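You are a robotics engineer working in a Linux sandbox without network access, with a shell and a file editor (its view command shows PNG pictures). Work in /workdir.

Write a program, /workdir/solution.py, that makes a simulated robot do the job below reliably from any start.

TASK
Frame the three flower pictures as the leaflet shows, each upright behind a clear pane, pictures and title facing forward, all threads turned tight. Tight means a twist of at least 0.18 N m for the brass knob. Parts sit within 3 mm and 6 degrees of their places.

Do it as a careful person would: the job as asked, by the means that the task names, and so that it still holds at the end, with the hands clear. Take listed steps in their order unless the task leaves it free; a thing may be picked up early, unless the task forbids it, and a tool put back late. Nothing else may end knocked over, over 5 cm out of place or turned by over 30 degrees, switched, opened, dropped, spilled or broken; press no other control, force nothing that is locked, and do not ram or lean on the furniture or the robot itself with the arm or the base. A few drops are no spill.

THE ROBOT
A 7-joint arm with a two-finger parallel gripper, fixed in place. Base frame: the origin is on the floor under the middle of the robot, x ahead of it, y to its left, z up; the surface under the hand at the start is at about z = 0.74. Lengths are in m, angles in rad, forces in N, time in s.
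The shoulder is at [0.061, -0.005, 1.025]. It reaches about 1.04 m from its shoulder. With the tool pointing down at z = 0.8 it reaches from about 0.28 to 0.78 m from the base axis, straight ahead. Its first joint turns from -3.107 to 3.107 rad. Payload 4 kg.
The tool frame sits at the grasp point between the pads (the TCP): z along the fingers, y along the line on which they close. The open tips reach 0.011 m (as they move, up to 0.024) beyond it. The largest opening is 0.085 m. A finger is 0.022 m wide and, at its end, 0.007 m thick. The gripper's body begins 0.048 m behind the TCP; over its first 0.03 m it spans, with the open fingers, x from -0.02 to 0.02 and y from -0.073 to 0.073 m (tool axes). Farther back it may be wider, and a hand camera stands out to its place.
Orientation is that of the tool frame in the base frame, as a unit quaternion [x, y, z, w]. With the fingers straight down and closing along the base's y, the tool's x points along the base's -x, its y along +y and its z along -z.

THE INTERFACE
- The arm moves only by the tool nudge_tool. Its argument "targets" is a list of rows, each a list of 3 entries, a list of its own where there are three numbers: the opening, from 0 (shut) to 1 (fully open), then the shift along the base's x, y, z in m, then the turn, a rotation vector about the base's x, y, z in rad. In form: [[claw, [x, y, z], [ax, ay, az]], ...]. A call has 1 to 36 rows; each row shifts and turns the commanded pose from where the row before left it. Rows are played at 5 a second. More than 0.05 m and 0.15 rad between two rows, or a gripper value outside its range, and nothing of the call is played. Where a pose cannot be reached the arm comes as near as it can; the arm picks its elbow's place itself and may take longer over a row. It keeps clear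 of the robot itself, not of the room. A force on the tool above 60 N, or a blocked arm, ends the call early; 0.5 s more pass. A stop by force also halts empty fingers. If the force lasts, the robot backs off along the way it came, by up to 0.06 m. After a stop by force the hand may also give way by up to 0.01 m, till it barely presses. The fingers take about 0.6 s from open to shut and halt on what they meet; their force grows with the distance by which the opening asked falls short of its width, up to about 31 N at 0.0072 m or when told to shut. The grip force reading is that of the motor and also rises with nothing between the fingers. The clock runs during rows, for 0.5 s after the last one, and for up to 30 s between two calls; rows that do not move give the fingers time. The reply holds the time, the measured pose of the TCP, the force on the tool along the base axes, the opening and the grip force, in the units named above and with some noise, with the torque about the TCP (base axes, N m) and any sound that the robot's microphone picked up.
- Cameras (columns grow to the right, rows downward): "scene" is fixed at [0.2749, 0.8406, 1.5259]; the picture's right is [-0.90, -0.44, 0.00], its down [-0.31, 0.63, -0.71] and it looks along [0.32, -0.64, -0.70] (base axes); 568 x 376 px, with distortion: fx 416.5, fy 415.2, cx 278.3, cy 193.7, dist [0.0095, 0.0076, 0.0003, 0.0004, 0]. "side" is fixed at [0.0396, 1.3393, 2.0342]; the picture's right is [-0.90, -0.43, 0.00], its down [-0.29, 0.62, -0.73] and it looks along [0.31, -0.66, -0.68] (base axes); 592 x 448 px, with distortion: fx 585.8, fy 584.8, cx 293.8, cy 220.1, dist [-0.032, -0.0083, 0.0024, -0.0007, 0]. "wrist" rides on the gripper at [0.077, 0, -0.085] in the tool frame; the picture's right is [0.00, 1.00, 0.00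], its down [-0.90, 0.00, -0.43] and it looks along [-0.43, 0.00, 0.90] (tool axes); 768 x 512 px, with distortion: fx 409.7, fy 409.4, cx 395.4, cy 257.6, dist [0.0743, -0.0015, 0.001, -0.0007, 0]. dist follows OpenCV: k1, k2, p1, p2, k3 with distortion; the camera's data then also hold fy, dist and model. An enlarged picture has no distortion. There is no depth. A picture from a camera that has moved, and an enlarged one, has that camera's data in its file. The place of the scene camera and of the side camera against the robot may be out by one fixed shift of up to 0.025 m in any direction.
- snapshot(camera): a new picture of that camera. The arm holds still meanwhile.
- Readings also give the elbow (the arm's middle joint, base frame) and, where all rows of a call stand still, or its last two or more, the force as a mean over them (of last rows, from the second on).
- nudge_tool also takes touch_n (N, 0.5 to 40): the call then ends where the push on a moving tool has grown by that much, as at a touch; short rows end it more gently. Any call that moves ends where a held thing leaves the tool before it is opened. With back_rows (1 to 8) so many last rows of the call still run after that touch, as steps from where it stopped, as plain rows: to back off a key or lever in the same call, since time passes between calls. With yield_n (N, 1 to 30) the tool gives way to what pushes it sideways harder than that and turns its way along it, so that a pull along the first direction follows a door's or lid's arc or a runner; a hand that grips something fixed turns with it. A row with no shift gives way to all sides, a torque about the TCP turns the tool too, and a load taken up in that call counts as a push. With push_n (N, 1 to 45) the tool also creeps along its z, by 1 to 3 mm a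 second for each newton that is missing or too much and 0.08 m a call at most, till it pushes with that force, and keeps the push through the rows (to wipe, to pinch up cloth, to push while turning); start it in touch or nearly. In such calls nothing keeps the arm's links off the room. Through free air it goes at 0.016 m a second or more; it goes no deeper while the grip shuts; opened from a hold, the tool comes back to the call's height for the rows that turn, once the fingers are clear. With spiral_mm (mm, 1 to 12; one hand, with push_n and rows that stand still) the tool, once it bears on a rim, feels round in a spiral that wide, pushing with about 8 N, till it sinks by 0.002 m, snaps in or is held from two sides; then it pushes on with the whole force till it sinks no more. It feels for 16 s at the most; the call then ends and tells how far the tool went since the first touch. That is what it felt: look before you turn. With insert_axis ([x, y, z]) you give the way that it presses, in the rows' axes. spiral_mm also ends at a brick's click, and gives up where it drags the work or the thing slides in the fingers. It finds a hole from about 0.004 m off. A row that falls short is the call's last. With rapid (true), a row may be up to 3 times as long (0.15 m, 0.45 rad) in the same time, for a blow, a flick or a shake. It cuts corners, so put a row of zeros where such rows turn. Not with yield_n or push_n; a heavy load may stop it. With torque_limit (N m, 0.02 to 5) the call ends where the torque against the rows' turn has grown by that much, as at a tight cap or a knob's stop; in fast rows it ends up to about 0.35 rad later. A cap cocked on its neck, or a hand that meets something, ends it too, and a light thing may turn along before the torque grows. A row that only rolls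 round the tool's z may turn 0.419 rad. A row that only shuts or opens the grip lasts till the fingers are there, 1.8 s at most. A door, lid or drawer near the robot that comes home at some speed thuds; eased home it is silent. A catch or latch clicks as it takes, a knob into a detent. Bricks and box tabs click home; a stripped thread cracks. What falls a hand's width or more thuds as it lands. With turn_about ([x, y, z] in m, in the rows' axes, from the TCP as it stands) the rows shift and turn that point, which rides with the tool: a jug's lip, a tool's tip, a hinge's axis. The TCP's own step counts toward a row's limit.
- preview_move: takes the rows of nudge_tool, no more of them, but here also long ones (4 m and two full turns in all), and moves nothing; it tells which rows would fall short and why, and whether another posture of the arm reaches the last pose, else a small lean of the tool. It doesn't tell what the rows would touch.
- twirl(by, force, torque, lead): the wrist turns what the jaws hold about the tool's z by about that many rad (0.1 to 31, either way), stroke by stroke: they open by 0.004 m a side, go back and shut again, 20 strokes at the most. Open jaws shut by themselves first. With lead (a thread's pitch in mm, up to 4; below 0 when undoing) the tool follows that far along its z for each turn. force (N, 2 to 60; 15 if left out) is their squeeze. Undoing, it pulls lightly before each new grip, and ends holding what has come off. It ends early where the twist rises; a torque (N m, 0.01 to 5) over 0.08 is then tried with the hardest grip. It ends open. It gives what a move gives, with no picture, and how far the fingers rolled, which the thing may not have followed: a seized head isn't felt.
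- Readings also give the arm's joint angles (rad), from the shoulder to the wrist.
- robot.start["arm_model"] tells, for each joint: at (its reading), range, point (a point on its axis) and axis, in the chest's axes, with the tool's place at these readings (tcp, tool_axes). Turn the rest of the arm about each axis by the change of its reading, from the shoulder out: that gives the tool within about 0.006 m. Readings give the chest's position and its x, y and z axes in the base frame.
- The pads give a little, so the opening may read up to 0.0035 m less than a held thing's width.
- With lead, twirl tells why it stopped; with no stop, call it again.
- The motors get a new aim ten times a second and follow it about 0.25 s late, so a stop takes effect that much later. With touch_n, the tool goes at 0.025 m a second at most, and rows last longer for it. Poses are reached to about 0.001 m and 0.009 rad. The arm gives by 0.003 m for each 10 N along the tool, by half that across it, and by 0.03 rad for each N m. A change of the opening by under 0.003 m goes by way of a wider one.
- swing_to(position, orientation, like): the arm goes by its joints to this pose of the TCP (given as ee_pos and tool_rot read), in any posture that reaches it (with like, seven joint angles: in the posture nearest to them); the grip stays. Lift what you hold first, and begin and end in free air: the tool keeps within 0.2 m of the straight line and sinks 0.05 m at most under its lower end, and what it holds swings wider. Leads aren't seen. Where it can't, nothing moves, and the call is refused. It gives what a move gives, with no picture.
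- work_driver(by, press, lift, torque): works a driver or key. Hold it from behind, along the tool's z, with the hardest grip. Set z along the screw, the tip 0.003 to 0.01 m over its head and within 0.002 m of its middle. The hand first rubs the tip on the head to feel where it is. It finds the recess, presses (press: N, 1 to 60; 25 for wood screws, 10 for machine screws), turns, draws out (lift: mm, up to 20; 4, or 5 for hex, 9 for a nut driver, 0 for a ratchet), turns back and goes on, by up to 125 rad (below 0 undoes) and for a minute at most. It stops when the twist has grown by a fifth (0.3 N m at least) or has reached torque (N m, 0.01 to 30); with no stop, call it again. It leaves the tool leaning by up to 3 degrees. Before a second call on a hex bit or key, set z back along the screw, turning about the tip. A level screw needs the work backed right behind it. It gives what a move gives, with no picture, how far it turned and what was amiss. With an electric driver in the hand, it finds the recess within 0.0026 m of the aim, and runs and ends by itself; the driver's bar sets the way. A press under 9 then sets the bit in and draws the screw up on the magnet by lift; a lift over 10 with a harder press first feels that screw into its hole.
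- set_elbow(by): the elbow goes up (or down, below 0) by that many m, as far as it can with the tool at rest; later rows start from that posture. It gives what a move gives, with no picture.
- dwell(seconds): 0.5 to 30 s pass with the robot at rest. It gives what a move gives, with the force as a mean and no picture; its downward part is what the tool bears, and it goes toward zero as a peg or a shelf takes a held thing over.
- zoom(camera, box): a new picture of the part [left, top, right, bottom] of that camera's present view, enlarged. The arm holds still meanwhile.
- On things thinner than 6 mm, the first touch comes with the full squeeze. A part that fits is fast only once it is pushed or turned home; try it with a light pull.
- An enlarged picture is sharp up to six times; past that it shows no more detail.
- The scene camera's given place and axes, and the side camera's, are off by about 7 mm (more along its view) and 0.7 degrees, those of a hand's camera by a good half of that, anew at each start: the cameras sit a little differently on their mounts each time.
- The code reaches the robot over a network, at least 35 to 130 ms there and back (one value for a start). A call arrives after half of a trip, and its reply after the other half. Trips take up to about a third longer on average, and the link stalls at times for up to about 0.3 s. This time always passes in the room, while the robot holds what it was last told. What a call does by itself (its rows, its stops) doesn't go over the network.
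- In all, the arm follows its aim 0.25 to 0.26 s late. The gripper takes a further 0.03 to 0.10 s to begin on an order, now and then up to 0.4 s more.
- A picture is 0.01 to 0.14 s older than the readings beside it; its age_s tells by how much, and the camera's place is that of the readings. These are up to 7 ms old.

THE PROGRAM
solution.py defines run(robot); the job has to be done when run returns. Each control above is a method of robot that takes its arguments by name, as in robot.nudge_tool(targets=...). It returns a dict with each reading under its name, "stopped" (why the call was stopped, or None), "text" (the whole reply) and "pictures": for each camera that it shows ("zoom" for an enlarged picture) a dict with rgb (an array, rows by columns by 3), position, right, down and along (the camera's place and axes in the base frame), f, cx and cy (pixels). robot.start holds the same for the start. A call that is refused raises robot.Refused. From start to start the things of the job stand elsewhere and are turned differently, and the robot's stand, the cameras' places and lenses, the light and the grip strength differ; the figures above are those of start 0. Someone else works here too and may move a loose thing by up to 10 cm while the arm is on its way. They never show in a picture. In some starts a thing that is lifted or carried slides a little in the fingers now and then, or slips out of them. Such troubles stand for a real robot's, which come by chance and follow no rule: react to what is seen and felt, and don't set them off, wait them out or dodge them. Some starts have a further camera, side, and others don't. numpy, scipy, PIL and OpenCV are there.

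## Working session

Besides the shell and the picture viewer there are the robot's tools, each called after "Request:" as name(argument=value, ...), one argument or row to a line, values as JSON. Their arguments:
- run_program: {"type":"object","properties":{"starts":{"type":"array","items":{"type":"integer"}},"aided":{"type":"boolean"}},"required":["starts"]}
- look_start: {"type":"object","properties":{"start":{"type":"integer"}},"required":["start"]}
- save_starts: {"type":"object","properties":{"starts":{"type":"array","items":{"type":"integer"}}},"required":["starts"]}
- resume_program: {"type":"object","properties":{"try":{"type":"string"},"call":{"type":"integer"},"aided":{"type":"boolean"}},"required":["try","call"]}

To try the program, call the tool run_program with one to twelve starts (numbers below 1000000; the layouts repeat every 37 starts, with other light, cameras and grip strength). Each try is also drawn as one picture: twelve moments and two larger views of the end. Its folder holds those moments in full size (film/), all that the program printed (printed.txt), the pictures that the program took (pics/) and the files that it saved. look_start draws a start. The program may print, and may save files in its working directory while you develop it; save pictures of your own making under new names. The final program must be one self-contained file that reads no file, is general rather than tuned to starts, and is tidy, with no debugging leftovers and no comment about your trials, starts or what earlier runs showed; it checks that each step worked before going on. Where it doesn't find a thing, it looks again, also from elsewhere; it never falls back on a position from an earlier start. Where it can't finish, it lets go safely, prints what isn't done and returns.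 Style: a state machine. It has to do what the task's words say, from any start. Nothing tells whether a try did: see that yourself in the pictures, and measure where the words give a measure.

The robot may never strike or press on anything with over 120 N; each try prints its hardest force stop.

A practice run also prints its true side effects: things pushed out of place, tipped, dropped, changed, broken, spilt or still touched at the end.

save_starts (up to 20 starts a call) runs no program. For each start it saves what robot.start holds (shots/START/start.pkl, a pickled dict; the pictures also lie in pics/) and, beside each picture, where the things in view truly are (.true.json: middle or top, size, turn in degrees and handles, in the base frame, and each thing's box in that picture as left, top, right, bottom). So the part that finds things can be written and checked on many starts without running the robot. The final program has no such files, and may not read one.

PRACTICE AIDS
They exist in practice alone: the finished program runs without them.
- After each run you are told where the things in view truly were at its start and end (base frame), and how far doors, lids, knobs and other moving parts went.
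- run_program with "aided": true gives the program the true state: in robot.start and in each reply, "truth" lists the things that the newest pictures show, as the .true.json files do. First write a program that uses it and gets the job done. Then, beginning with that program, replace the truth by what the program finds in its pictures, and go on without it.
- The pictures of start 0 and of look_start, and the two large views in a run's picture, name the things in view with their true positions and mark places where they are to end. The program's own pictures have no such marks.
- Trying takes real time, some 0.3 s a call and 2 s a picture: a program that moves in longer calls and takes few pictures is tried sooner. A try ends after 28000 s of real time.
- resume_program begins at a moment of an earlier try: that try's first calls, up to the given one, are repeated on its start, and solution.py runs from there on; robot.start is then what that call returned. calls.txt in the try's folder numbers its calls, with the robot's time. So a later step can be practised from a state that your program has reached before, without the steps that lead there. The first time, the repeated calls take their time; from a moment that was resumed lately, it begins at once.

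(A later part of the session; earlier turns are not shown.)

```bash
cd /workdir; cat src/g_job.py
```

```text
# ---------------------------------------------------------------------------------- turning a knob

PITCH = 0.001
TIGHT = 0.24            # N m


class Thread:
    """A knob on its rod, turned by rolling the tool, which may lean a little against the rod."""
    SWEEP = 2.4             # rad to each side of the wrist's middle

    def __init__(self, arm, target, held, height):
        self.arm, self.target, self.height = arm, target, height
        self.head = apply(held, 0.006 * Z)      # in the tool frame, on its axis
        self.width = arm.opening
        self.level = arm.pose[:3, 1]            # the line on which the fingers close square to the rod
        self.strokes = 0

    def error(self):
        """From the point between the pads to the knob's head."""
        return apply(self.target, (0.006 + max(self.height, 0.0)) * Z) - apply(self.arm.pose, self.head)

    def wind_back(self, wrist_angle):
        """Lets go, rolls back till the wrist stands at this angle, and centres the fingers on the knob."""
        arm = self.arm
        arm.grip(self.width + 0.012)
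        before = self.error()
        arm.roll(arm.wrist_angle - wrist_angle)
        arm.play([arm.row((before + self.error()) / 2)])
        note("   back", before * 1e3, self.error() * 1e3, arm.wrist_angle)

    def turn_down(self):
        """Turns the knob as far as the wrist goes; tells whether it got hard to turn."""
        arm, before = self.arm, self.arm.pose
        arm.grip(self.width - 0.0012)
        by = max(arm.wrist_angle + self.SWEEP, 0.4)
        seated = arm.roll(by, shift=-PITCH * by / (2 * np.pi) * Z * (self.height > 0), torque_limit=0.1)
        turned = (turn_between(before, arm.pose) @ before[:3, 2]) % (2 * np.pi)
        self.height -= PITCH * min(turned, by) / (2 * np.pi)
        self.strokes += 1
        note("   down", by, turned, self.height * 1e3, self.error() * 1e3, arm.reply["wrist_force"], arm.reply["torque"], arm.opening, arm.reply["grasp_force"], seated)
        return bool(seated)

    def has_taken(self):
        """Tries with a light pull whether the thread holds the knob."""
        arm, before = self.arm, self.arm.pose
        taken = arm.feel(shifted(before, 0.008 * Z), 3, 0.0015)
        note("pull", taken, off(before, arm.pose, pose(before[:3, 3])), arm.reply["wrist_force"])
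        return taken

    def tighten(self):
        """Gives the torque about the rod that the knob bears after a short, firm stroke."""
        arm = self.arm
        closing = arm.pose[:3, 1]
        past = np.arctan2(np.cross(self.level, closing) @ arm.pose[:3, 2], self.level @ closing)
        past = (past + np.pi / 2) % np.pi - np.pi / 2
        options = arm.wrist_angle + past + 0.3 + np.array([-np.pi, 0, np.pi])
        self.wind_back(options[np.abs(options).argmin()])
        idle = arm.torque(4)
        arm.grip(0.0)
        stopped = arm.roll(0.6, step=0.04, torque_limit=TIGHT + 0.05)
        note("   firm", stopped, arm.wrist_angle, self.error() * 1e3, arm.reply["wrist_force"], arm.reply["torque"], arm.opening, idle)
        self.strokes += 1
        return float((arm.torque(4) - idle) @ self.target[:3, 2])


# ---------------------------------------------------------------------------------- the job

LOOKING_CLAW = 0.022    # with the fingers so, they hide little and their edges show the camera's mounting
# Ways of looking: the point looked at, its distance, and the tool's bearing and tilt in degrees.
BOARD_LOOKS = (((-0.06, -0.25, 0), 0.40, 0, 25), ((-0.02, 0, 0.02), 0.32, 75, 50), ((-0.06, 0, 0), 0.40, 0, 25),
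               ((-0.06, 0.24, 0), 0.40, 15, 30), ((-0.02, 0.02, 0.02), 0.30, -35, 10))
FOOT_LOOKS = (((-0.02, -0.06, 0.05), 0.34, 0, 45), ((-0.02, 0.06, 0.05), 0.34, 45, 45))
FRAME_LOOKS = (((-0.02, 0.03, 0.09), 0.34, 0, 75), ((-0.02, -0.03, 0.09), 0.36, 0, 45))
LOOSE_THINGS = Boxes.spanning((-0.33, 0.2, -0.5, 0.5, 0, 0.12))     # room kept for parts whose place is not known
DITHER = ((0, 0, 0), (-0.0015, 0, 0), (0.0015, 0, 0), (0, 0.0015, 0), (0, -0.0015, 0))
MOST_EFFORTS = 26       # plans and setbacks on the way to one place
MOST_VIEWS = 24         # in one search


class Job:
    """A state machine: each state is a method that does one step, checks it and gives the next state."""

    def __init__(self, robot):
        self.robot = robot
        self.arm = Arm(robot)
        self.room = None
        self.views = []             # of the wrist camera, since things last changed
        self.focus = None           # where a part was lost
        self.transfer = None
        self.held = None            # the held part's pose in the tool frame
        self.misses = 0             # of the opening, with the part that is held
        self.foot_in_doubt = False
        self.thread = None          # the knob that is being turned
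        self.tight = []             # the places of the knobs that are tight
        self.troubles = []          # poses of the tool at which a step has failed
        self.efforts = 0
        self.fewest_open = len(PLACES)
        self.reason = None

    def run(self):
        state = self.locate
        while state:
            try:
                state = state()
            except (Setback, self.robot.Refused) as setback:
                state = self.after(setback)

    def after(self, setback):
        self.efforts, self.reason = self.efforts + 1, str(setback)
        return self.recover if self.efforts <= MOST_EFFORTS + 4 * (self.held is not None) else self.give_up

    # Finding things.

    def locate(self):
        """Finds the board and the leaflet roughly."""
        for views in self.overviews():
            match, board = find_board(views, self.arm.shoulder)
            seen, share = fit_outline(PLAIN_FIXTURE, board, views, [0.02] * 3 + [0.01, 0.01, 0.03],
                                      [0.012, 0.008, 0.006, 0.004, 0.003])
            contrast, leaflet = find_leaflet(views, seen)
            note("locate", match, share, contrast, leaflet[:3, 3])
            if match > 0.3 and share > SEEN and contrast > 0.1:
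                self.room = Room(board, leaflet)
                return self.survey
        raise Setback("the framing board and the leaflet were not found")

    def overviews(self):
        """Views of the whole table: from each fixed camera, then from the hand held high."""
        for camera in sorted(self.robot.start["pictures"].keys() - {"wrist"}):
            yield [View(self.robot.snapshot(camera=camera)["pictures"][camera], np.zeros(6))]
        arm, views = self.arm, []
        arm.move(shifted(arm.pose, max(0.0, arm.shoulder[2] + 0.1 - arm.pose[2, 3]) * Z))
        for bearing in (-1.0, -0.35, 0.35, 1.0):
            arm.swing(np.array([bearing, -0.2, 0, 1.3, 0, 1.3, 0]))
            views.append(arm.look())
        yield views

    def look_from(self, tool):
        self.arm.travel(tool, self.wide_berth())
        return self.arm.look()

    def wide_berth(self):
        """Readies the hand for looking, and gives what it has to keep clear of meanwhile."""
        self.arm.claw = LOOKING_CLAW
        return self.room.obstacles() + LOOSE_THINGS.at(self.room.board)

    def look_at(self, frame, looks):
        return [self.look_from(stance(self.arm, self.wide_berth(), frame, *look)) for look in looks]

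    def scout(self, count):
        """Takes more views, of the places that those at hand show least."""
        for _ in range(count):
            self.views.append(self.look_from(vantage(self.arm, self.room, self.wide_berth(), self.views,
                                                     *self.room.hiding_places(self.focus))))

    def survey(self):
        """Measures the board, the foot and the mounting of the wrist camera."""
        room = self.room
        self.views = self.look_at(room.board, BOARD_LOOKS)
        room.board = find_board(self.views, self.arm.shoulder)[1]
        share = room.measure(self.views)
        note("survey", share, self.arm.mount * 1e3, room.tint)
        if share < SEEN:
            self.room = None
            raise Setback("the framing board could not be measured")
        self.scout(3)
        return self.search

    def search(self):
        """Finds the missing parts in the views at hand, or looks for them from more places."""
        room = self.room
        if self.views:
            room.take_stock(self.views, 0.68 if len(self.views) < MOST_VIEWS / 2 else 0.5)
        missing = room.missing()
        if not missing:
            self.focus = None
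            return self.choose
        self.reason = "not found: " + ", ".join(kind.name for kind in missing)
        note(self.reason)
        if len(self.views) >= MOST_VIEWS:
            return self.give_up
        self.scout(2)
        return self.search

    def lose(self, *parts):
        """Forgets where these parts are, so that they are looked for."""
        self.room.parts = [part for part in self.room.parts if part not in parts]
        self.views, self.focus = [], parts[0].pose[:3, 3] if parts else None

    def check_foot(self):
        """Measures the foot anew from two sides; it lies loose and may have slid."""
        room = self.room
        where, share = room.fit_foot(self.look_at(room.foot, FOOT_LOOKS), [0.012, 0.008, 0.005, 0.003, 0.002, 0.0015, 0.001, 0.001])
        note("check foot", share, off(room.foot, where))
        if share < SEEN:
            raise Setback("the foot is not where it was")
        room.move_foot(where)
        self.foot_in_doubt = False
        return self.choose

    # Taking a part.

    def open_places(self):
        return [place for place in PLACES if place in self.room.unfilled() or place.kind is KNOB and place not in self.tight]

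    def choose(self):
        """Plans the next pick and put, in the leaflet's order."""
        arm, room, places = self.arm, self.room, self.open_places()
        if len(places) < self.fewest_open:
            self.fewest_open, self.efforts, self.troubles, arm.wary = len(places), 0, [], False
        if self.efforts > MOST_EFFORTS:
            return self.give_up
        if self.foot_in_doubt:
            return self.check_foot
        if room.missing():
            return self.search
        if not places:
            return self.inspect
        place, self.efforts = places[0], self.efforts + 1
        if place not in room.unfilled():
            return self.reach_for_knob
        early = early_transfer(arm, room, self.troubles) if place is PLACES[0] else None
        self.transfer = t = early or next_transfer(arm, room, place, self.troubles)
        if t is None:
            self.lose(*room.loose(place.kind))
            raise Setback(f"there is no way to take the {place.kind.name}")
        note("plan", "EARLY" if early else "", t.part.kind.name, apply(inverse(room.board), t.part.pose[:3, 3]), "to", apply(inverse(room.board), t.target[:3, 3]), "tilt", t.grasp.tilt, "cost", float(t.cost), "fall", float(t.fall), t.grasp.play)
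        return self.approach

    def approach(self):
        """Goes near the part and sees whether it is still there."""
        arm, room, t = self.arm, self.room, self.transfer
        part, arm.claw = t.part, t.grasp.opening
        self.troubles.append(t.pick)
        arm.travel(backed(t.pick, STANDOFF), room.obstacles(), then=[t.pick, shifted(t.pick, LIFT * Z)])
        view = arm.look()
        seen, share = fit_outline(part.kind, part.pose, [view], [0.004, 0.004, 0.0003, 0.002, 0.002, 0.03],
                                  [0.004, 0.003, 0.002, 0.001, 0.001], room.blockers(part), room.level(part.pose))
        note("seen", share, off(part.pose, seen, room.level(part.pose)))
        if share > SEEN:
            part.pose = seen
        elif len(self.troubles) < 3 or share < 0.3:
            self.lose(part)
            self.views = [view]
            raise Setback(f"the {part.kind.name} is not where it was")
        return self.grasp

    def take(self, tool):
        """Goes in by feel and grips the part; backs out again where that fails."""
        arm, t = self.arm, self.transfer
        met = arm.close_in(tool, -tool[:3, 2], (0.045, 0.028, 0.012, 0))
        note("at grasp", met, off(tool, arm.pose), arm.reply["wrist_force"])
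        if not met:
            arm.grip(0.0)
        note("gripped", arm.opening, arm.reply["grasp_force"], off(tool, arm.pose), arm.reply["wrist_force"])
        if not self.holding():
            arm.grip(t.grasp.opening)
            self.lose(*self.room.loose_near(t.part))
            arm.move(backed(tool, STANDOFF), step=0.025)
            raise Setback(f"the fingers missed the {t.part.kind.name}")

    def grasp(self):
        """Grips the part and lifts it."""
        arm, t = self.arm, self.transfer
        self.take(t.pick)
        slip = inverse(arm.pose) @ t.pick
        self.held = twist(np.r_[slip[:3, 3] * (1, 0, 1), turn_between(pose(), slip) * Y]) @ inverse(t.grasp.tool)
        self.lift(self.hanging_free(arm.pose, LIFT))
        self.troubles.pop()
        return self.carry

    def holding(self):
        return self.arm.claw == 0 and abs(self.arm.opening - self.transfer.grasp.width) < 0.004

    def check_hold(self):
        if not self.holding():
            raise Setback(f"the {self.transfer.part.kind.name} slipped out of the fingers")

    @property
    def load(self):
        return self.transfer.part.kind.solid.at(self.held)

    def hanging_free(self, tool, least):
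        """The pose, at least so far above this one, at which the held part hangs free."""
        obstacles = self.room.obstacles(self.transfer.part)
        poses = [shifted(tool, rise * Z) for rise in np.arange(least, 0.2, 0.004)]
        return next((above for above in poses if self.load.at(above).clear_of(obstacles, 0.008)), poses[0])

    def lift(self, tool):
        """Raises the held part by feel. One that does not come is let go."""
        arm, t = self.arm, self.transfer
        if arm.feel(tool, 8) and self.holding():
            arm.grip(t.grasp.opening)
            self.foot_in_doubt = True
            raise Setback(f"the {t.part.kind.name} is stuck")
        self.check_hold()

    # Setting it in.

    def carry(self):
        t, room = self.transfer, self.room
        tool, self.misses = t.target @ inverse(self.held), 0
        self.troubles.append(tool)
        self.arm.travel(self.hanging_free(tool, t.entry + 0.02), room.obstacles(t.part), self.load, then=[shifted(tool, t.fall * Z)])
        if t.place and t.place not in room.tried:
            room.tried.append(t.place)
        return self.align

    def align(self):
        """Sees how the part sits in the fingers now, and brings it right over its opening."""
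        arm, t = self.arm, self.transfer
        self.check_hold()
        held = self.seen_in_hand(arm.look())
        if held is not self.held:
            self.held, t.grasp = held, replace(t.grasp, tool=inverse(held))
            planner = Planner(arm, self.room, t.part, grasps=[t.grasp])
            falls = planner.endings(t.place)[2] if t.place else [0.0] * planner.has_room(t.target, 0)
            if len(falls) == 0:
                raise Setback(f"the {t.part.kind.name} has slid too far in the fingers")
            t.fall = falls[0]
            arm.move(self.above(t.entry + 0.022), step=0.02)
        for stops in ((0.011, 0.005), (0.0035,), (0.0025,)):
            if arm.close_in(self.above(t.entry), Z, stops, self.end):
                return self.try_again
            note("over", *self.miss())
            if np.linalg.norm(self.offset()[:2]) < 0.0008:
                break
        return self.insert

    def seen_in_hand(self, view):
        """The held part's pose in the tool frame: the one known, unless the view clearly shows another."""
        kind, pads = self.transfer.part.kind, view.tool @ pose(0.015 * Z)
        known, blockers = view.tool @ self.held, self.room.blockers(self.transfer.part)

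        def fit(start, reaches):
            return fit_outline(kind, start, [view], [0.003, 0.0004, 0.003, 0.004, 0.04, 0.004], reaches, blockers, pads)

        seen, share = fit(known, [0.003, 0.002, 0.001, 0.001])
        note("held", share, off(known, seen, pads), "end", off(known, seen, known @ pose(kind.lower_end)), self.arm.opening)
        if share < CLEARLY_SEEN or self.misses:
            slides = [twist((x, 0, z, 0, pivot, 0)) for x in (-0.006, 0, 0.006) for z in (-0.006, 0, 0.006, 0.012)
                      for pivot in (-0.24, -0.12, 0, 0.12, 0.24)]
            other, better = max((fit(pads @ slide @ inverse(pads) @ known, [0.005, 0.003, 0.002, 0.001, 0.001])
                                 for slide in slides), key=lambda found: found[1])
            note("held?", better, off(known, other, pads), "end", off(known, other, known @ pose(kind.lower_end)))
            if better > share + (0.08 if self.misses else 0.2):
                seen, share = other, better
        change = apply(seen, kind.lower_end) - apply(known, kind.lower_end)
        moved = np.linalg.norm(change[:2]) > (0.001 if self.misses else 0.002) or abs(change[2]) > 0.004 \
            or np.linalg.norm(seen[:3, 2] - known[:3, 2]) > 0.035
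        return inverse(view.tool) @ seen if share > SEEN and moved else self.held

    @property
    def end(self):
        """The held part's lower end in the tool frame."""
        return apply(self.held, self.transfer.part.kind.lower_end)

    def above(self, height):
        """The tool's pose with the held part so far above its target; a little to the side after a miss."""
        aside = self.transfer.target[:3, :3] @ DITHER[self.misses]
        return shifted(self.transfer.target, aside + height * Z) @ inverse(self.held)

    def offset(self):
        return apply(self.arm.pose, self.end) - apply(self.above(0), self.end)

    def lower(self, height, force, step):
        """Lowers the held part by feel to this height above its target; tells whether it met something."""
        met = self.arm.feel(self.above(height), force, step, self.end)
        note("lower", height, met, *self.miss())
        self.check_hold()
        return met

    def miss(self):
        return (self.offset() @ self.room.foot[:3, :3] * 1e3).round(1), (turn_between(self.above(0), self.arm.pose) * 1e3).round(), self.arm.reply["wrist_force"], self.arm.reply["torque"]

    def insert(self):
        """Lowers the part; the height at which it meets something tells whether it went in."""
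        t = self.transfer
        if t.part.kind is KNOB and t.place:
            went_in = self.lower(0.001, 3, 0.0015) and self.offset()[2] < t.entry - 0.0017
            return self.start_thread if went_in else self.try_again
        if t.entry < 0.02:
            self.lower(-0.003, 4, 0.0015)
            return self.release if self.offset()[2] < (t.entry / 2 or 0.009) else self.try_again
        if self.lower(t.entry - 0.008, 5, 0.002):
            return self.try_again
        if self.lower(t.fall or 0.007, 10, 0.005):
            return self.release if self.offset()[2] < max(t.entry / 2, 0.016) else self.try_again
        if not t.fall:
            self.lower(-0.003, 5, 0.0015)
        return self.release

    def try_again(self):
        t = self.transfer
        self.foot_in_doubt |= t.place is not None
        self.lift(self.above(max(t.entry + 0.02, self.offset()[2] + 0.01)))
        if self.misses + 1 == len(DITHER):
            raise Setback(f"the {t.part.kind.name} does not go in")
        self.misses += 1
        return self.align

    def release(self):
        arm, t = self.arm, self.transfer
        arm.grip(t.grasp.opening)
        t.part.pose, t.part.place, self.held = t.target, t.place, None
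        arm.move(backed(arm.pose, STANDOFF), step=0.025)
        return self.verify

    def verify(self):
        """Sees whether the part sits where it was put, and whether the foot has stayed."""
        room, t, view = self.room, self.transfer, self.arm.look()
        seen, share = room.fit_upright(t.part.kind, t.target, [view], t.part)
        foot, foot_share = room.fit_foot([view], [0.004, 0.002, 0.001, 0.001])
        slid = max(np.linalg.norm(apply(foot, y * Y) - apply(room.foot, y * Y)) for y in (-ROD_Y, ROD_Y))
        note("put", share, off(t.target, seen), "foot", foot_share, off(room.foot, foot), slid)
        self.foot_in_doubt |= slid > 0.0015 or foot_share < 0.4
        if share < 0.5 or distance(seen, t.target) > 0.003:
            self.lose(t.part)
            raise Setback(f"the {t.part.kind.name} is not where it was put")
        self.troubles.pop()
        return self.choose

    # Turning a knob.

    def start_thread(self):
        """Gives the knob its first turn and tries whether the thread has taken it."""
        arm, t = self.arm, self.transfer
        self.thread, before = Thread(arm, t.target, self.held, self.offset()[2]), arm.wrist_angle
        self.thread.turn_down()
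        if self.thread.has_taken():
            t.part.pose, t.part.place, self.held = t.target, t.place, None
            return self.screw
        arm.roll(arm.wrist_angle - before)
        arm.grip(0.0)
        return self.try_again

    def screw(self):
        """One long stroke with a light grip, which cannot harm the thread."""
        self.thread.wind_back(Thread.SWEEP)
        seated = self.thread.turn_down()
        return self.tighten if seated or self.thread.height < -0.001 else self.screw

    def tighten(self):
        """One short stroke with the hardest grip, and a measure of the twist that the knob then bears."""
        torque = self.thread.tighten()
        note("torque", torque)
        self.check_hold()
        if torque >= TIGHT:
            self.tight.append(self.transfer.place)
            return self.release
        if self.thread.strokes > 30:
            raise Setback("the knob does not get tight")
        return self.tighten if torque > 0.08 else self.screw

    def reach_for_knob(self):
        """Comes back to a knob that sits on its rod and is not tight yet."""
        arm, room, place = self.arm, self.room, self.open_places()[0]
        part, target = next(part for part in room.parts if part.place is place), room.target(place)
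        indices = Planner(arm, room, part, self.troubles).endings(place)[0]
        if len(indices) == 0:
            raise Setback("there is no way to reach the knob")
        grasp = KNOB.grasps[indices[0]]
        self.transfer, arm.claw = Transfer(part, pose(), grasp, target, place, 0.0, 0.0), grasp.opening
        tool = shifted(target, 0.003 * Z) @ grasp.tool
        self.troubles.append(tool)
        arm.travel(backed(tool, STANDOFF), room.obstacles(), then=[tool])
        seen, share = room.fit_upright(KNOB, shifted(target, 0.003 * Z), [arm.look()], part)
        height = np.clip(seen[2, 3] - target[2, 3], 0, 0.006) if share > SEEN else 0.003
        self.take(shifted(target, height * Z) @ grasp.tool)
        self.thread = Thread(arm, target, inverse(grasp.tool), height)
        return self.screw

    # When a step has failed.

    def recover(self):
        """Puts down what is held, or gets the hand clear and looks again."""
        arm, t = self.arm, self.transfer
        if self.room is None or self.room.tint is None:
            return self.locate
        if self.held is not None and self.holding():
            return self.park
        if self.held is not None:
            t.part.pose, self.held = arm.pose @ self.held, None
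            self.lose(*self.room.loose_near(t.part))
        self.foot_in_doubt |= arm.wary
        self.clear_hand()
        return self.choose

    def park(self):
        """Makes a free spot the held part's target."""
        t = self.transfer
        self.lift(self.hanging_free(self.arm.pose, 0.01))
        spot = Planner(self.arm, self.room, t.part, self.troubles, [replace(t.grasp, tool=inverse(self.held))]).parking()
        if spot is None:
            raise Setback(f"there is no room for the {t.part.kind.name}")
        t.target, t.place, t.fall = spot, None, 0.0
        return self.carry

    def clear_hand(self):
        """Opens the fingers if they are shut and takes the hand up out of the things."""
        arm = self.arm
        if arm.claw < arm.opening - 0.0005:
            arm.grip(min(FULL_OPENING, arm.opening + 0.016))
        if not hand(arm.opening).at(arm.pose).clear_of(self.room.obstacles(), 0.02):
            arm.play(arm.rows([backed(arm.pose, 0.05)]), touch_n=15)
        lowest = hand(arm.opening).at(arm.pose).corners()[..., 2].min() - self.room.board[2, 3]
        if lowest < 0.14:
            arm.play(arm.rows([shifted(arm.pose, (0.14 - lowest) * Z)]), touch_n=15)

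    # The end.

    def inspect(self):
        """Looks at the finished frame from the front, with the hand well clear of it."""
        room = self.room
        views = self.look_at(room.foot, FRAME_LOOKS)
        faults = []
        for part in room.parts:
            if part.kind in FRONTS:
                matches = room.fronts_at(part.pose, views, part)
                note("inspect", part.kind.name, [round(float(m), 2) for m in matches.values()])
                faults += [part.kind.name] * (max(matches, key=matches.get) is not part.kind)
            elif part.kind is not PANE:
                seen, share = room.fit_upright(part.kind, part.pose, views, part)
                note("inspect", part.kind.name, share, off(part.pose, seen))
                faults += [part.kind.name] * (share < 0.4 or distance(seen, part.pose) > 0.003)
        print("The frame is built." + (f" Not seen in place at the end: {', '.join(faults)}." if faults else ""))
        return None

    def give_up(self):
        """Sets down what is still held, lets go and tells what is left."""
        arm, room = self.arm, self.room
        if self.held is not None and self.holding():
            arm.play(arm.rows([shifted(arm.pose, (room.board[2, 3] - arm.pose[2, 3]) * Z)]), touch_n=4)
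        if room:
            self.clear_hand()
        print(f"Stopped: {self.reason}. Not done:", ", ".join(place.kind.name for place in (self.open_places() if room else PLACES)))
        return None


def run(robot):
    Job(robot).run()
```

```bash
cd /workdir; sed -n 108,128p src/e_room.py; echo ------; cat build.py; echo ------; cat dev/harness.py; echo ------; cat dev/run2.py; echo ------; cat dev/truth.py; echo -----; cat dev/ed.py; echo -----; cat dev/lib.py; nproc; free -g
```

```text
    def __init__(self, board, leaflet):
        self.board = self.foot = board
        self.leaflet = leaflet      # in the board's frame
        self.tint = None            # the board's
        self.parts = []
        self.unknown = []           # poses of sheets in stands that have not been told apart yet
        self.doubtful = []          # parts that were not seen well enough
        self.tried = []             # places to which a part has been brought

    def obstacles(self, without=None):
        things = sum((p.solid for p in self.parts if p is not without), STANDS.at(self.board) + FOOT_BODY.at(self.foot))
        return GROUND.at(self.board) + things.grown(0.001) + LEAFLET.solid.grown(0.01).at(self.board @ self.leaflet)

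    def blockers(self, without=None, foot=True):
        """What hides edges."""
        return sum((p.solid for p in self.parts if p is not without and p.kind is not PANE),
                   (GROUND[1:] + STANDS).grown(-0.001).at(self.board) + (FOOT.solid.at(self.foot) if foot else NO_BOXES))

    def masks(self):
        """What hides the ground or could be taken for a part."""
        things = STANDS.at(self.board) + FOOT_BODY.at(self.foot) + LEAFLET.solid.at(self.board @ self.leaflet)
------
import glob,sys
s=''.join(open(f).read() for f in sorted(glob.glob('/workdir/src/*.py')))
for a in sys.argv[1:]:
    s+='\n'+(open(a).read() if a.endswith('.py') else a)+'\n'
open('/workdir/solution.py','w').write(s.rstrip()+'\n')
------
# ---- dev harness (not part of the final program)
import pickle, io, time, traceback
np.set_printoptions(precision=3, suppress=True, linewidth=220)
def off(a, b, frame=None):
    f = a if frame is None else frame
    c = inverse(f) @ b @ inverse(a) @ f
    if frame is not None and distance(frame, a) > 0.13: c[:3, 3] = (b[:3, 3] - a[:3, 3]) @ f[:3, :3]
    return "[" + " ".join(f"{v:.1f}" for v in c[:3, 3] * 1e3) + " | " + " ".join(f"{v:.0f}" for v in turn_between(pose(), c) * 1e3) + "]"
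SPY = None; QUIET = 0
def note(*a):
    print(f"#{SPY.n} t{SPY.t:.0f}" if SPY else "", *[f"{v:.3f}" if isinstance(v, float) else str(v).replace("\n", " | ") for v in a], file=SPY.file if SPY else None, flush=True) if not QUIET else 0
class Spy:
    def __init__(s, robot, n=0):
        s.r, s.n, s.t, s.log, s.Refused, s.start, s.truth = robot, n, 0, [], robot.Refused, robot.start, robot.start.get('truth')
        s.file = open('notes.txt', 'w')
    def __getattr__(s, name):
        def call(**kw):
            s.n += 1
            try: r = getattr(s.r, name)(**kw)
            except s.Refused as e:
                note('REFUSED', name, str(e)[:150]); s.n -= 1; raise
            s.t = r.get('time', s.t)
            if r.get('pictures') and r.get('truth'): s.truth = r['truth']
            s.log.append((s.n, name, kw, {k: v for k, v in r.items() if k != 'pictures'}))
            if name == 'preview_move' and 'fall short' in r['text']: note('PREVIEW', r['text'][:200])
            for l in r['text'].split('\n'):
                if any(w in l for w in ('sound', 'heard', 'crack', 'click', 'thud', 'microphone')): note('SOUND', l)
            if name == 'set_elbow': note('ELBOW', r['elbow'], r['joint angles'], r['ee_pos'], r['text'][:100])
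            return r
        return call
NAMED = {'POST': POST, 'PANE': PANE, 'PLATE': PLATE, 'RAIL': RAIL, 'KNOB': KNOB, **{f'PIC{i}': p for i, p in enumerate((FERN, ROSE, POPPY))}, **{f'PL{i}': p for i, p in enumerate(PLACES)}}
def dumps(x):
    f = io.BytesIO(); p = pickle.Pickler(f)
    def pid(o):
        if isinstance(o, Spy): return 'robot'
        if isinstance(o, type) and o.__name__ in globals() and globals()[o.__name__] is o and o.__module__ == Job.__module__: return 'class ' + o.__name__
        return next((k for k, v in NAMED.items() if v is o), None)
    p.persistent_id = pid; p.dump(x); return f.getvalue()
def loads(b, robot=None):
    u = pickle.Unpickler(io.BytesIO(b))
    u.persistent_load = lambda k: robot if k == 'robot' else globals()[k[6:]] if k.startswith('class ') else NAMED[k]
    return u.load()
------
LOUD=0
def true_report(job):
    T=SPY.start.get('truth')
    if not T: return
    F=true_fixture(T); r=job.room; note('board err',off(F,r.board)); tp=true_parts(T,F)
    for p in r.parts:
        q=min((q for q in tp if q.kind is p.kind),key=lambda q:distance(q.pose,p.pose),default=None)
        if q is None or distance(q.pose,p.pose)>.002: note('   ERR',p.kind.name,q and ((p.pose[:3,3]-q.pose[:3,3])@F[:3,:3]*1e3).round(1))
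def run(robot):
    global SPY
    SPY = Spy(robot); job = Job(SPY); saved = {}; state = job.locate; first = True; t0=time.time()
    if globals().get('ONLY'): keep=[PLACES[i] for i in ONLY]
    try:
        while state:
            name = state.__name__
            if SPY.t > globals().get('LIMIT', 1700): note('TIME LIMIT'); break
            if name == 'choose' and first:
                first = False; true_report(job)
                if globals().get('SURVEY_ONLY'): break
                if globals().get('ONLY'):
                    Room.missing=(lambda all_: lambda s: Counter(p.kind for p in all_) - Counter(p.kind for p in s.parts))(list(PLACES)); PLACES[:] = keep
            views, job.views, lv, job.arm.last_view = job.views, [], job.arm.last_view, None
            saved[SPY.n] = (name, dumps(job.__dict__)); job.views, job.arm.last_view = views, lv
            if name not in ('screw','grasp','insert','align','release','verify','approach'): note('==', name, f'real {time.time()-t0:.0f}')
            try: state = state()
            except (Setback, robot.Refused) as e:
                note('SETBACK in', name, e)
                if job.held is not None or name in ('grasp',): SPY.snapshot(camera='scene')
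                state = job.after(e)
    except Exception:
        print(traceback.format_exc())
    job.views = []; job.arm.last_view = None
    saved[SPY.n] = ('end', dumps(job.__dict__))
    pickle.dump(dict(saved=saved, log=SPY.log), open('dev.pkl', 'wb'))
------
KINDS={'grooved post':POST,'fern picture':FERN,'rose picture':ROSE,'poppy picture':POPPY,'acrylic pane':PANE,'top rail':RAIL,'brass knob':KNOB,'title plate':PLATE}
def true_fixture(T):
    t=[x for x in T if x['name']=='title plate'][0]
    F=turn(Z,t['yaw']+90); F[:3,3]=np.array(t['centre'])+F[:3,:3]@[.18,-.1,-.011]; return F
def true_parts(T,F):
    out=[]
    for t in T:
        if t['name'] not in KINDS: continue
        k=KINDS[t['name']]; R=turn(Z,t['yaw']+90)
        if t['tilt']:
            s=1
            if k is RAIL: s=np.sign(apply(inverse(F),np.array(t['centre']))[0])*np.sign(R[:3,0]@F[:3,0])
            R=R@turn(Y,s*t['tilt'])
        out.append(Part(k,pose(t['centre'],R[:3,:3])))
    return out
-----
def sub(f,a,b):
    f='/workdir/'+f; s=open(f).read(); assert s.count(a)==1,(f,s.count(a),a[:80]); open(f,'w').write(s.replace(a,b))
def between(f,a,b,new):
    f='/workdir/'+f; s=open(f).read(); assert s.count(a)==1,(f,s.count(a),a); i=s.index(a); j=s.index(b,i+1) if b else len(s); open(f,'w').write(s[:i]+new+s[j:])
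-----
import glob,sys,json,os,pickle,time
for f in sorted(glob.glob('/workdir/src/*.py')): exec(compile(open(f).read(),f,'exec'))
np.set_printoptions(precision=3,suppress=True,linewidth=200)
def shot(s):
    st=pickle.load(open(f'/workdir/shots/{s}/start.pkl','rb'))
    T={}
    for c in ('scene','side','wrist'):
        p=f'/workdir/shots/{s}/pics/000_{c}.true.json'
        if os.path.exists(p):
            for x in json.load(open(p))['things']: T[(x['name'],tuple(x['centre']))]=x
    return st,list(T.values())
exec(open('/workdir/dev/truth.py').read())
exec(open('/workdir/dev/harness.py').read())
def runlog(run):
    d=pickle.load(open(f'/workdir/runs/{run}/dev.pkl','rb')); return d
def tool_of(r): return pose(r['ee_pos'],Rotation.from_quat(r['tool_rot']).as_matrix())
def runviews(run,mount,cam='wrist'):
    """call number -> View"""
    d=runlog(run); fs=sorted((f for f in glob.glob(f'/workdir/runs/{run}/pics/*_{cam}.json') if not os.path.basename(f).startswith('000')),key=lambda f:int(os.path.basename(f).split('_')[0]))
    calls=[c for c in d['log'] if (c[1]=='snapshot' and c[2]['camera']==cam) or (cam=='zoom' and c[1]=='zoom')]; out={}
    for f,c in zip(fs[len(fs)-len(calls):],calls):
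        j=json.load(open(f)); j['rgb']=cv2.imread(f[:-4]+'png')[...,::-1].copy(); r=[x[3] for x in d['log'] if x[0]<c[0] and 'ee_pos' in x[3]][-1]; t=tool_of(r)
        out[c[0]]=View(j,mount,float(np.clip(r['opening'],0,.085))); out[c[0]].ee=t; out[c[0]].reply=r; out[c[0]].truth=c[3].get('truth')
    if cam=='wrist':
        b=np.median([v.ee[:3,3]-(v.given@inverse(CAMERA))[:3,3] for v in out.values()],axis=0)
        for v in out.values(): v.given=shifted(v.given,b)
    return out
def state(run,n):
    s=runlog(run)['saved']; k=max(k for k in s if k<=n); return loads(s[k][1])
def draw(v,sh,F,sc=1,others=NO_BOXES,im=None,col=(0,255,0)):
    if im is None: im=cv2.resize(v.rgb,None,fx=sc,fy=sc,interpolation=cv2.INTER_CUBIC)
    for u in visible_outline(v,sh.outline,F,others+v.hand+sh.solid.grown(-.0004).at(F))[1]: cv2.circle(im,tuple(np.round(((u+.5)*sc-.5)*16).astype(int)),14,col,-1,cv2.LINE_AA,4)
    return im
def save(im,f='/workdir/pics/m.png'): cv2.imwrite(f,np.ascontiguousarray(im[...,::-1]))
def grid(ims,cols):
    ims=list(ims)+[np.zeros_like(ims[0])]*(-len(ims)%cols); return np.vstack([np.hstack(ims[i:i+cols]) for i in range(0,len(ims),cols)])

def cviews(s,mount):
    S=pickle.load(open(f'/workdir/dev/C{s}.pkl','rb')); vs=[View(S[k],mount,0.0) for k in 'abcdef']
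    o=np.median([S[k]['p']-v.tool[:3,3] for k,v in zip('abcdef',vs)],axis=0)
    vs.append(View(S['start']['wrist'],mount,.085))
    for v in vs: v.given=shifted(v.given,o)
    return pose(S['O'],S['Y']),S['truth'],vs

def endstate(run):
    s=runlog(run)['saved']; return loads(s[max(s)][1])
def survey_set(run):
    S=endstate(run); V=runviews(run,S['arm'].mount); T=shot(int(run.split('start')[1]))[1]; r=S['room']
    return S,r,list(V.values()),true_parts(T,r.board)
LOUD=0
2
               total        used        free      shared  buff/cache   available
Mem:               3           0           3           0           0           3
Swap:              0           0           0
```

```bash
cd /workdir; ls; ls runs* 2>/dev/null | tail -40
```

```text
build.py
dev
old
pics
runs
shots
solution.py
src
start0
t1.py
t10.py
t11.py
t12.py
t13.py
t14.py
t15.py
t16.py
t17.py
t18.py
t19.py
t2.py
t20.py
t21.py
t22.py
t23.py
t24.py
t3.py
t4.py
t5.py
t6.py
t7.py
t8.py
t9.py
002_start0
003_start0
004_start0
005_start0
006_start1
006_start16
006_start3
006_start5
007_start0
008_start0
009_start0
010_start0
011_start0
012_start5
013_start12
013_start15
013_start17
013_start18
013_start19
013_start2
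013_start4
013_start5
014_start1
014_start16
014_start5
015_start1
015_start11
015_start12
015_start16
015_start19
015_start2
015_start5
015_start7
016_start1
016_start16
017_start1
017_start19
```

```bash
cd /workdir; cat t12.py; echo -----; cat dev/dls.py; echo -----; cat t16.py; echo ----; cat t22.py; echo ----; cat t23.py; echo ---; cat t14.py; echo ---; cat t15.py
```

```text
exec(open('/workdir/dev/lib.py').read()); exec(open('dev/dls.py').read())
np.set_printoptions(precision=2)
class Sim:
    class Refused(Exception): pass
    def __init__(s,st): s.start=st; s.M=Model(st); s.q=np.array(st['joint angles']); s.swings=0; s.elb=0; s.rows=0
    def reply(s):
        T=s.M.fk(s.q); return {'ee_pos':T[:3,3],'tool_rot':Rotation.from_matrix(T[:3,:3]).as_quat(),'opening':.03,'joint angles':s.q.copy(),'elbow':s.elbow(s.q),'stopped':None}
    def elbow(s,q): return arm.links(q)[1,:3,3]
    def poses(s,targets):
        T=s.M.fk(s.q); ps=[]
        for c,d,w in targets:
            n=int(max(np.linalg.norm(d)/.025,np.linalg.norm(w)/.07))+1
            for k in range(n): T=pose(T[:3,3]+np.array(d)/n,rotation_of(np.array(w)/n)@T[:3,:3]); ps.append(T)
        return ps
    def nudge_tool(s,targets,**k): s.q=s.M.follow(s.q,s.poses(targets)); s.rows+=len(targets); return s.reply()
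    def preview_move(s,targets):
        ps=s.poses(targets); q=s.M.follow(s.q,ps); T=s.M.fk(q); return dict(text='fall short' if distance(T,ps[-1])>.004 or angle(T,ps[-1])>.03 else 'ok')
    def swing_to(s,position,orientation,like): s.swings+=1; s.q=s.M.follow(like,[pose(position,Rotation.from_quat(orientation).as_matrix())]); return s.reply()
    def set_elbow(s,by):
        s.elb+=1; T=s.M.fk(s.q); z0=s.elbow(s.q)[2]
        for i in range(80):
            n=np.linalg.svd(s.M.fk(s.q,True)[1])[2][-1]; c=[s.M.follow(s.q+g*.05*n,[T]) for g in (1,-1)]; b=max(c,key=lambda q:s.elbow(q)[2])
            if s.elbow(b)[2]<=s.elbow(s.q)[2] or s.elbow(s.q)[2]>z0+by: break
            s.q=b
        return s.reply()
for run in sys.argv[1:]:
    d=runlog(run); L=d['log']; st=shot(int(run.split('start')[1]))[0]; sim=Sim(st); arm=Arm(sim); room=state(run,40)['room']; room.parts=[]; t=time.time()
    goals=[]
    for i,(n,name,kw,r) in enumerate(L):
        if name=='snapshot' and kw['camera']=='wrist' and n<345:
            p=[x[3] for x in L[:i] if 'ee_pos' in x[3]][-1]; prev=[x[1] for x in L[max(0,i-4):i]]
            goals.append((n,tool_of(p),'preview_move' in prev))
    for n,g,trav in goals:
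        a,b,c=sim.swings,sim.elb,sim.rows
        try:
            if trav: arm.travel(g,room.obstacles())
            else: arm.move(g)
        except Setback as e: print(n,'SETBACK',e)
        if trav and (sim.swings>a or abs(sim.q[4])>1.5 or abs(sim.q[2])>1): print(n,sim.q,'pred',arm.predicted,'want',arm.postures(g)[0],'swing'*(sim.swings-a),'elb'*(sim.elb-b),sim.rows-c)
    print(run,len(goals),'swings',sim.swings,'elbow',sim.elb,'rows',sim.rows,time.time()-t)
-----
class Model:
    def __init__(s,st):
        m=st['arm_model']; s.at=np.array(m['at']); s.P=np.array(m['point'])+st['chest position']; s.A=unit(np.array(m['axis'])); s.R=np.array(m['range'])
        s.T=pose(np.array(m['tcp'])+st['chest position'],Rotation.from_matrix(np.array(m['tool_axes']).T).as_matrix())
    def fk(s,q,jac=False):
        M=np.eye(4); J=[]
        for i in range(7):
            J.append((M[:3,:3]@s.A[i],apply(M,s.P[i]))); R=rotation_of(s.A[i]*(q[i]-s.at[i])); M=M@pose(s.P[i]-R@s.P[i],R)
        T=M@s.T
        return (T,np.array([np.r_[np.cross(a,T[:3,3]-p),a] for a,p in J]).T) if jac else T
    def follow(s,q,poses,lam=1e-3,w=np.ones(7),sub=3):
        q=np.array(q,float)
        for T in poses:
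            for it in range(12):
                C,J=s.fk(q,True); e=np.r_[T[:3,3]-C[:3,3],turn_between(C,T)]
                if np.abs(e).max()<1e-4: break
                Jw=J*w; dq=w*(Jw.T@np.linalg.solve(Jw@Jw.T+lam*np.eye(6),e)); dq*=min(1,.2/np.abs(dq).max()); q=np.clip(q+dq,*s.R.T)
        return q
-----
exec(open('/workdir/dev/lib.py').read())
class R: pass
for s in map(int,sys.argv[1:]):
    st,T=shot(s); r=R(); r.start=st; arm=Arm(r); F=true_fixture(T)
    vs=[View(st['pictures']['scene'],np.zeros(6))]
    room=Room(F,find_leaflet(vs,F)[1]); room.parts=true_parts(T,F); t0=time.time(); out=[]
    if room.missing(): print(s,'missing',[k.name for k in room.missing()])
    for place in PLACES:
        if not room.loose(place.kind): continue
        for it in range(5):
            e=early_transfer(arm,room,[]) if place is PLACES[0] else None
            t=e or next_transfer(arm,room,place,[])
            if t is None: out.append('NONE '+place.kind.name+str([apply(inverse(F),p.pose[:3,3]) for p in room.loose(place.kind)])); p=room.loose(place.kind)[0]; p.pose,p.place=room.target(place),place; break
            out.append(('E:' if e else '' if t.place else 'r:')+t.part.kind.name.split()[-1][:4]+f'{t.grasp.tilt}/{t.cost:.1f}'+(str((inverse(F)@t.pick)[:3,1:].T.round(3)).replace('\n','') if e else '')+('N' if t.grasp.play<.01 else '')+(str(apply(inverse(F),t.target[:3,3])[:2]) if e else ''))
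            t.part.pose,t.part.place=t.target,t.place
            if t.place: break
    print(s,f'{time.time()-t0:.0f}s',' '.join(out),flush=True)
----
exec(open('/workdir/dev/lib.py').read())
np.set_printoptions(precision=1)
NAME={v:k for k,v in KINDS.items()}
for run in sys.argv[1:]:
    S=endstate(run); V=runviews(run,S['arm'].mount); D=runlog(run)['saved']; prev=None
    F=true_fixture(shot(int(run.split('start')[1]))[1]); bias=S['room'].board[:3,3]-F[:3,3]
    for n,(name,b) in D.items():
        if name=='align' and n+1 in V:
            s=loads(b); v=V[n+1]; k=s['transfer'].part.kind
            known=v.tool@s['held']; T=[t for t in v.truth if t['name']==NAME[k]]
            if not T or s['misses']: continue
            t=min(T,key=lambda t:np.linalg.norm(t['centre']-known[:3,3]))
            d=(np.array(t['centre'])+bias-known[:3,3])@F[:3,:3]*1e3
            if np.abs(d).max()>1.6 or (k in(POST,RAIL) and t['tilt']%90>1): print(run,n,k.name,s['transfer'].grasp.tilt,'true-known(board axes)',d,'tilt',t['tilt'],'in tool',d@F[:3,:3].T@v.tool[:3,:3])
----
exec(open('/workdir/dev/lib.py').read())
NAME={v:k for k,v in KINDS.items()}
run=sys.argv[1]; a,b=int(sys.argv[2]),int(sys.argv[3]); S=endstate(run); V=runviews(run,S['arm'].mount); D=runlog(run)['saved']; ims=[]
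F=true_fixture(shot(int(run.split('start')[1]))[1]); bias=S['room'].board[:3,3]-F[:3,3]
for n,(name,bb) in D.items():
    if name=='align' and n+1 in V and a<=n<=b:
        s=loads(bb); v=V[n+1]; k=s['transfer'].part.kind; known=v.tool@s['held']
        T=[t for t in v.truth if t['name']==NAME[k]]; t=min(T,key=lambda t:np.linalg.norm(t['centre']-known[:3,3]))
        print(n,(np.array(t['centre'])+bias-known[:3,3])@F[:3,:3]*1e3,t['tilt'],t['yaw'])
        ims.append(np.hstack([v.rgb[60:,200:600],draw(v,k,known,1)[60:,200:600]]))
save(grid(ims,2))
---
exec(open('/workdir/dev/lib.py').read())
import scipy.linalg as sl
rng=np.random.default_rng(0); data=[]
for run in sys.argv[2:]:
    d=runlog(run); S0=endstate(run); V=runviews(run,S0['arm'].mount); seenk=set()
    for n,(name,b) in sorted(d['saved'].items()):
        if name!='align' or n+1 not in V: continue
        S=loads(b); nxt=loads(d['saved'][min(k for k in d['saved'] if k>n)][1]); t=S['transfer']; kind=t.part.kind
        if S['misses']: continue
        v=V[n+1]; true=v.tool@nxt['held']; pads=v.tool@pose(.015*Z); bl=S['room'].blockers(t.part); H=[]
        for k in range(36):
            sl_=twist((rng.uniform(-.012,.012),0,rng.uniform(-.012,.012),0,rng.uniform(-.2,.2),0)) if k else pose()
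            w,sh=fit_outline(kind,pads@sl_@inverse(pads)@true,[v],[0.003, 0.0004, 0.003, 0.004, 0.04, 0.004],[.005,.003,.002,.001,.001] if k else [.002,.001],bl,pads)
            e=apply(w,kind.lower_end)-apply(true,kind.lower_end); ee=max(np.linalg.norm((apply(w,y*Y)-apply(true,y*Y))) for y in (-.144,.144)) if kind is RAIL else np.linalg.norm(e[:2])
            H.append((ee*1e3,sh,LAST))
        data.append((run,n+1,kind.name,t.grasp.tilt,H))
pickle.dump(data,open(sys.argv[1],'wb'))
---
import pickle,numpy as np,scipy.linalg as sl
D=pickle.load(open('/tmp/h1.pkl','rb'))+pickle.load(open('/tmp/h2.pkl','rb'))
def eig(L):
    r,on,f,res,lim=L; r=r[:,[0,2,4]]; A=r.T@r; B=(r*on[:,None]).T@r; R=np.eye(3)*2*.003**2*.1
    return sl.eigh(B+R*on.mean()*.5,A+R)[0][0]
def soft(L):
    r,on,f,res,lim=L; w=f*np.exp(-(res/lim)**2); r=r[:,[0,2,4]]; A=r.T@r; B=(r*w[:,None]).T@r; R=np.eye(3)*2*.003**2*.1
    return sl.eigh(B+R*w.mean()*.5,A+R)[0][0]
def cnt(L): return L[1].sum()-.5*(~L[1]).sum()
def mean(L): return L[1].mean()
for run,n,k,tilt,H in D:
    out=f'{run[-2:]} {n} {k[:6]} {tilt} conv {sum(h[0]<1.5 for h in H[1:])}'
    for name,fn in (('share',None),('eig',eig),('soft',soft),('cnt',cnt)):
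        sc=np.array([fn(h[2]) if fn else h[1] for h in H]); e=np.array([h[0] for h in H]); bad=e>2
        out+=f' | {name} {sc[0]:.2f} {sc[bad].max() if bad.any() else 0:.2f}'+('!' if bad.any() and sc[bad].max()>sc[0] else ' ')
    print(out)
```

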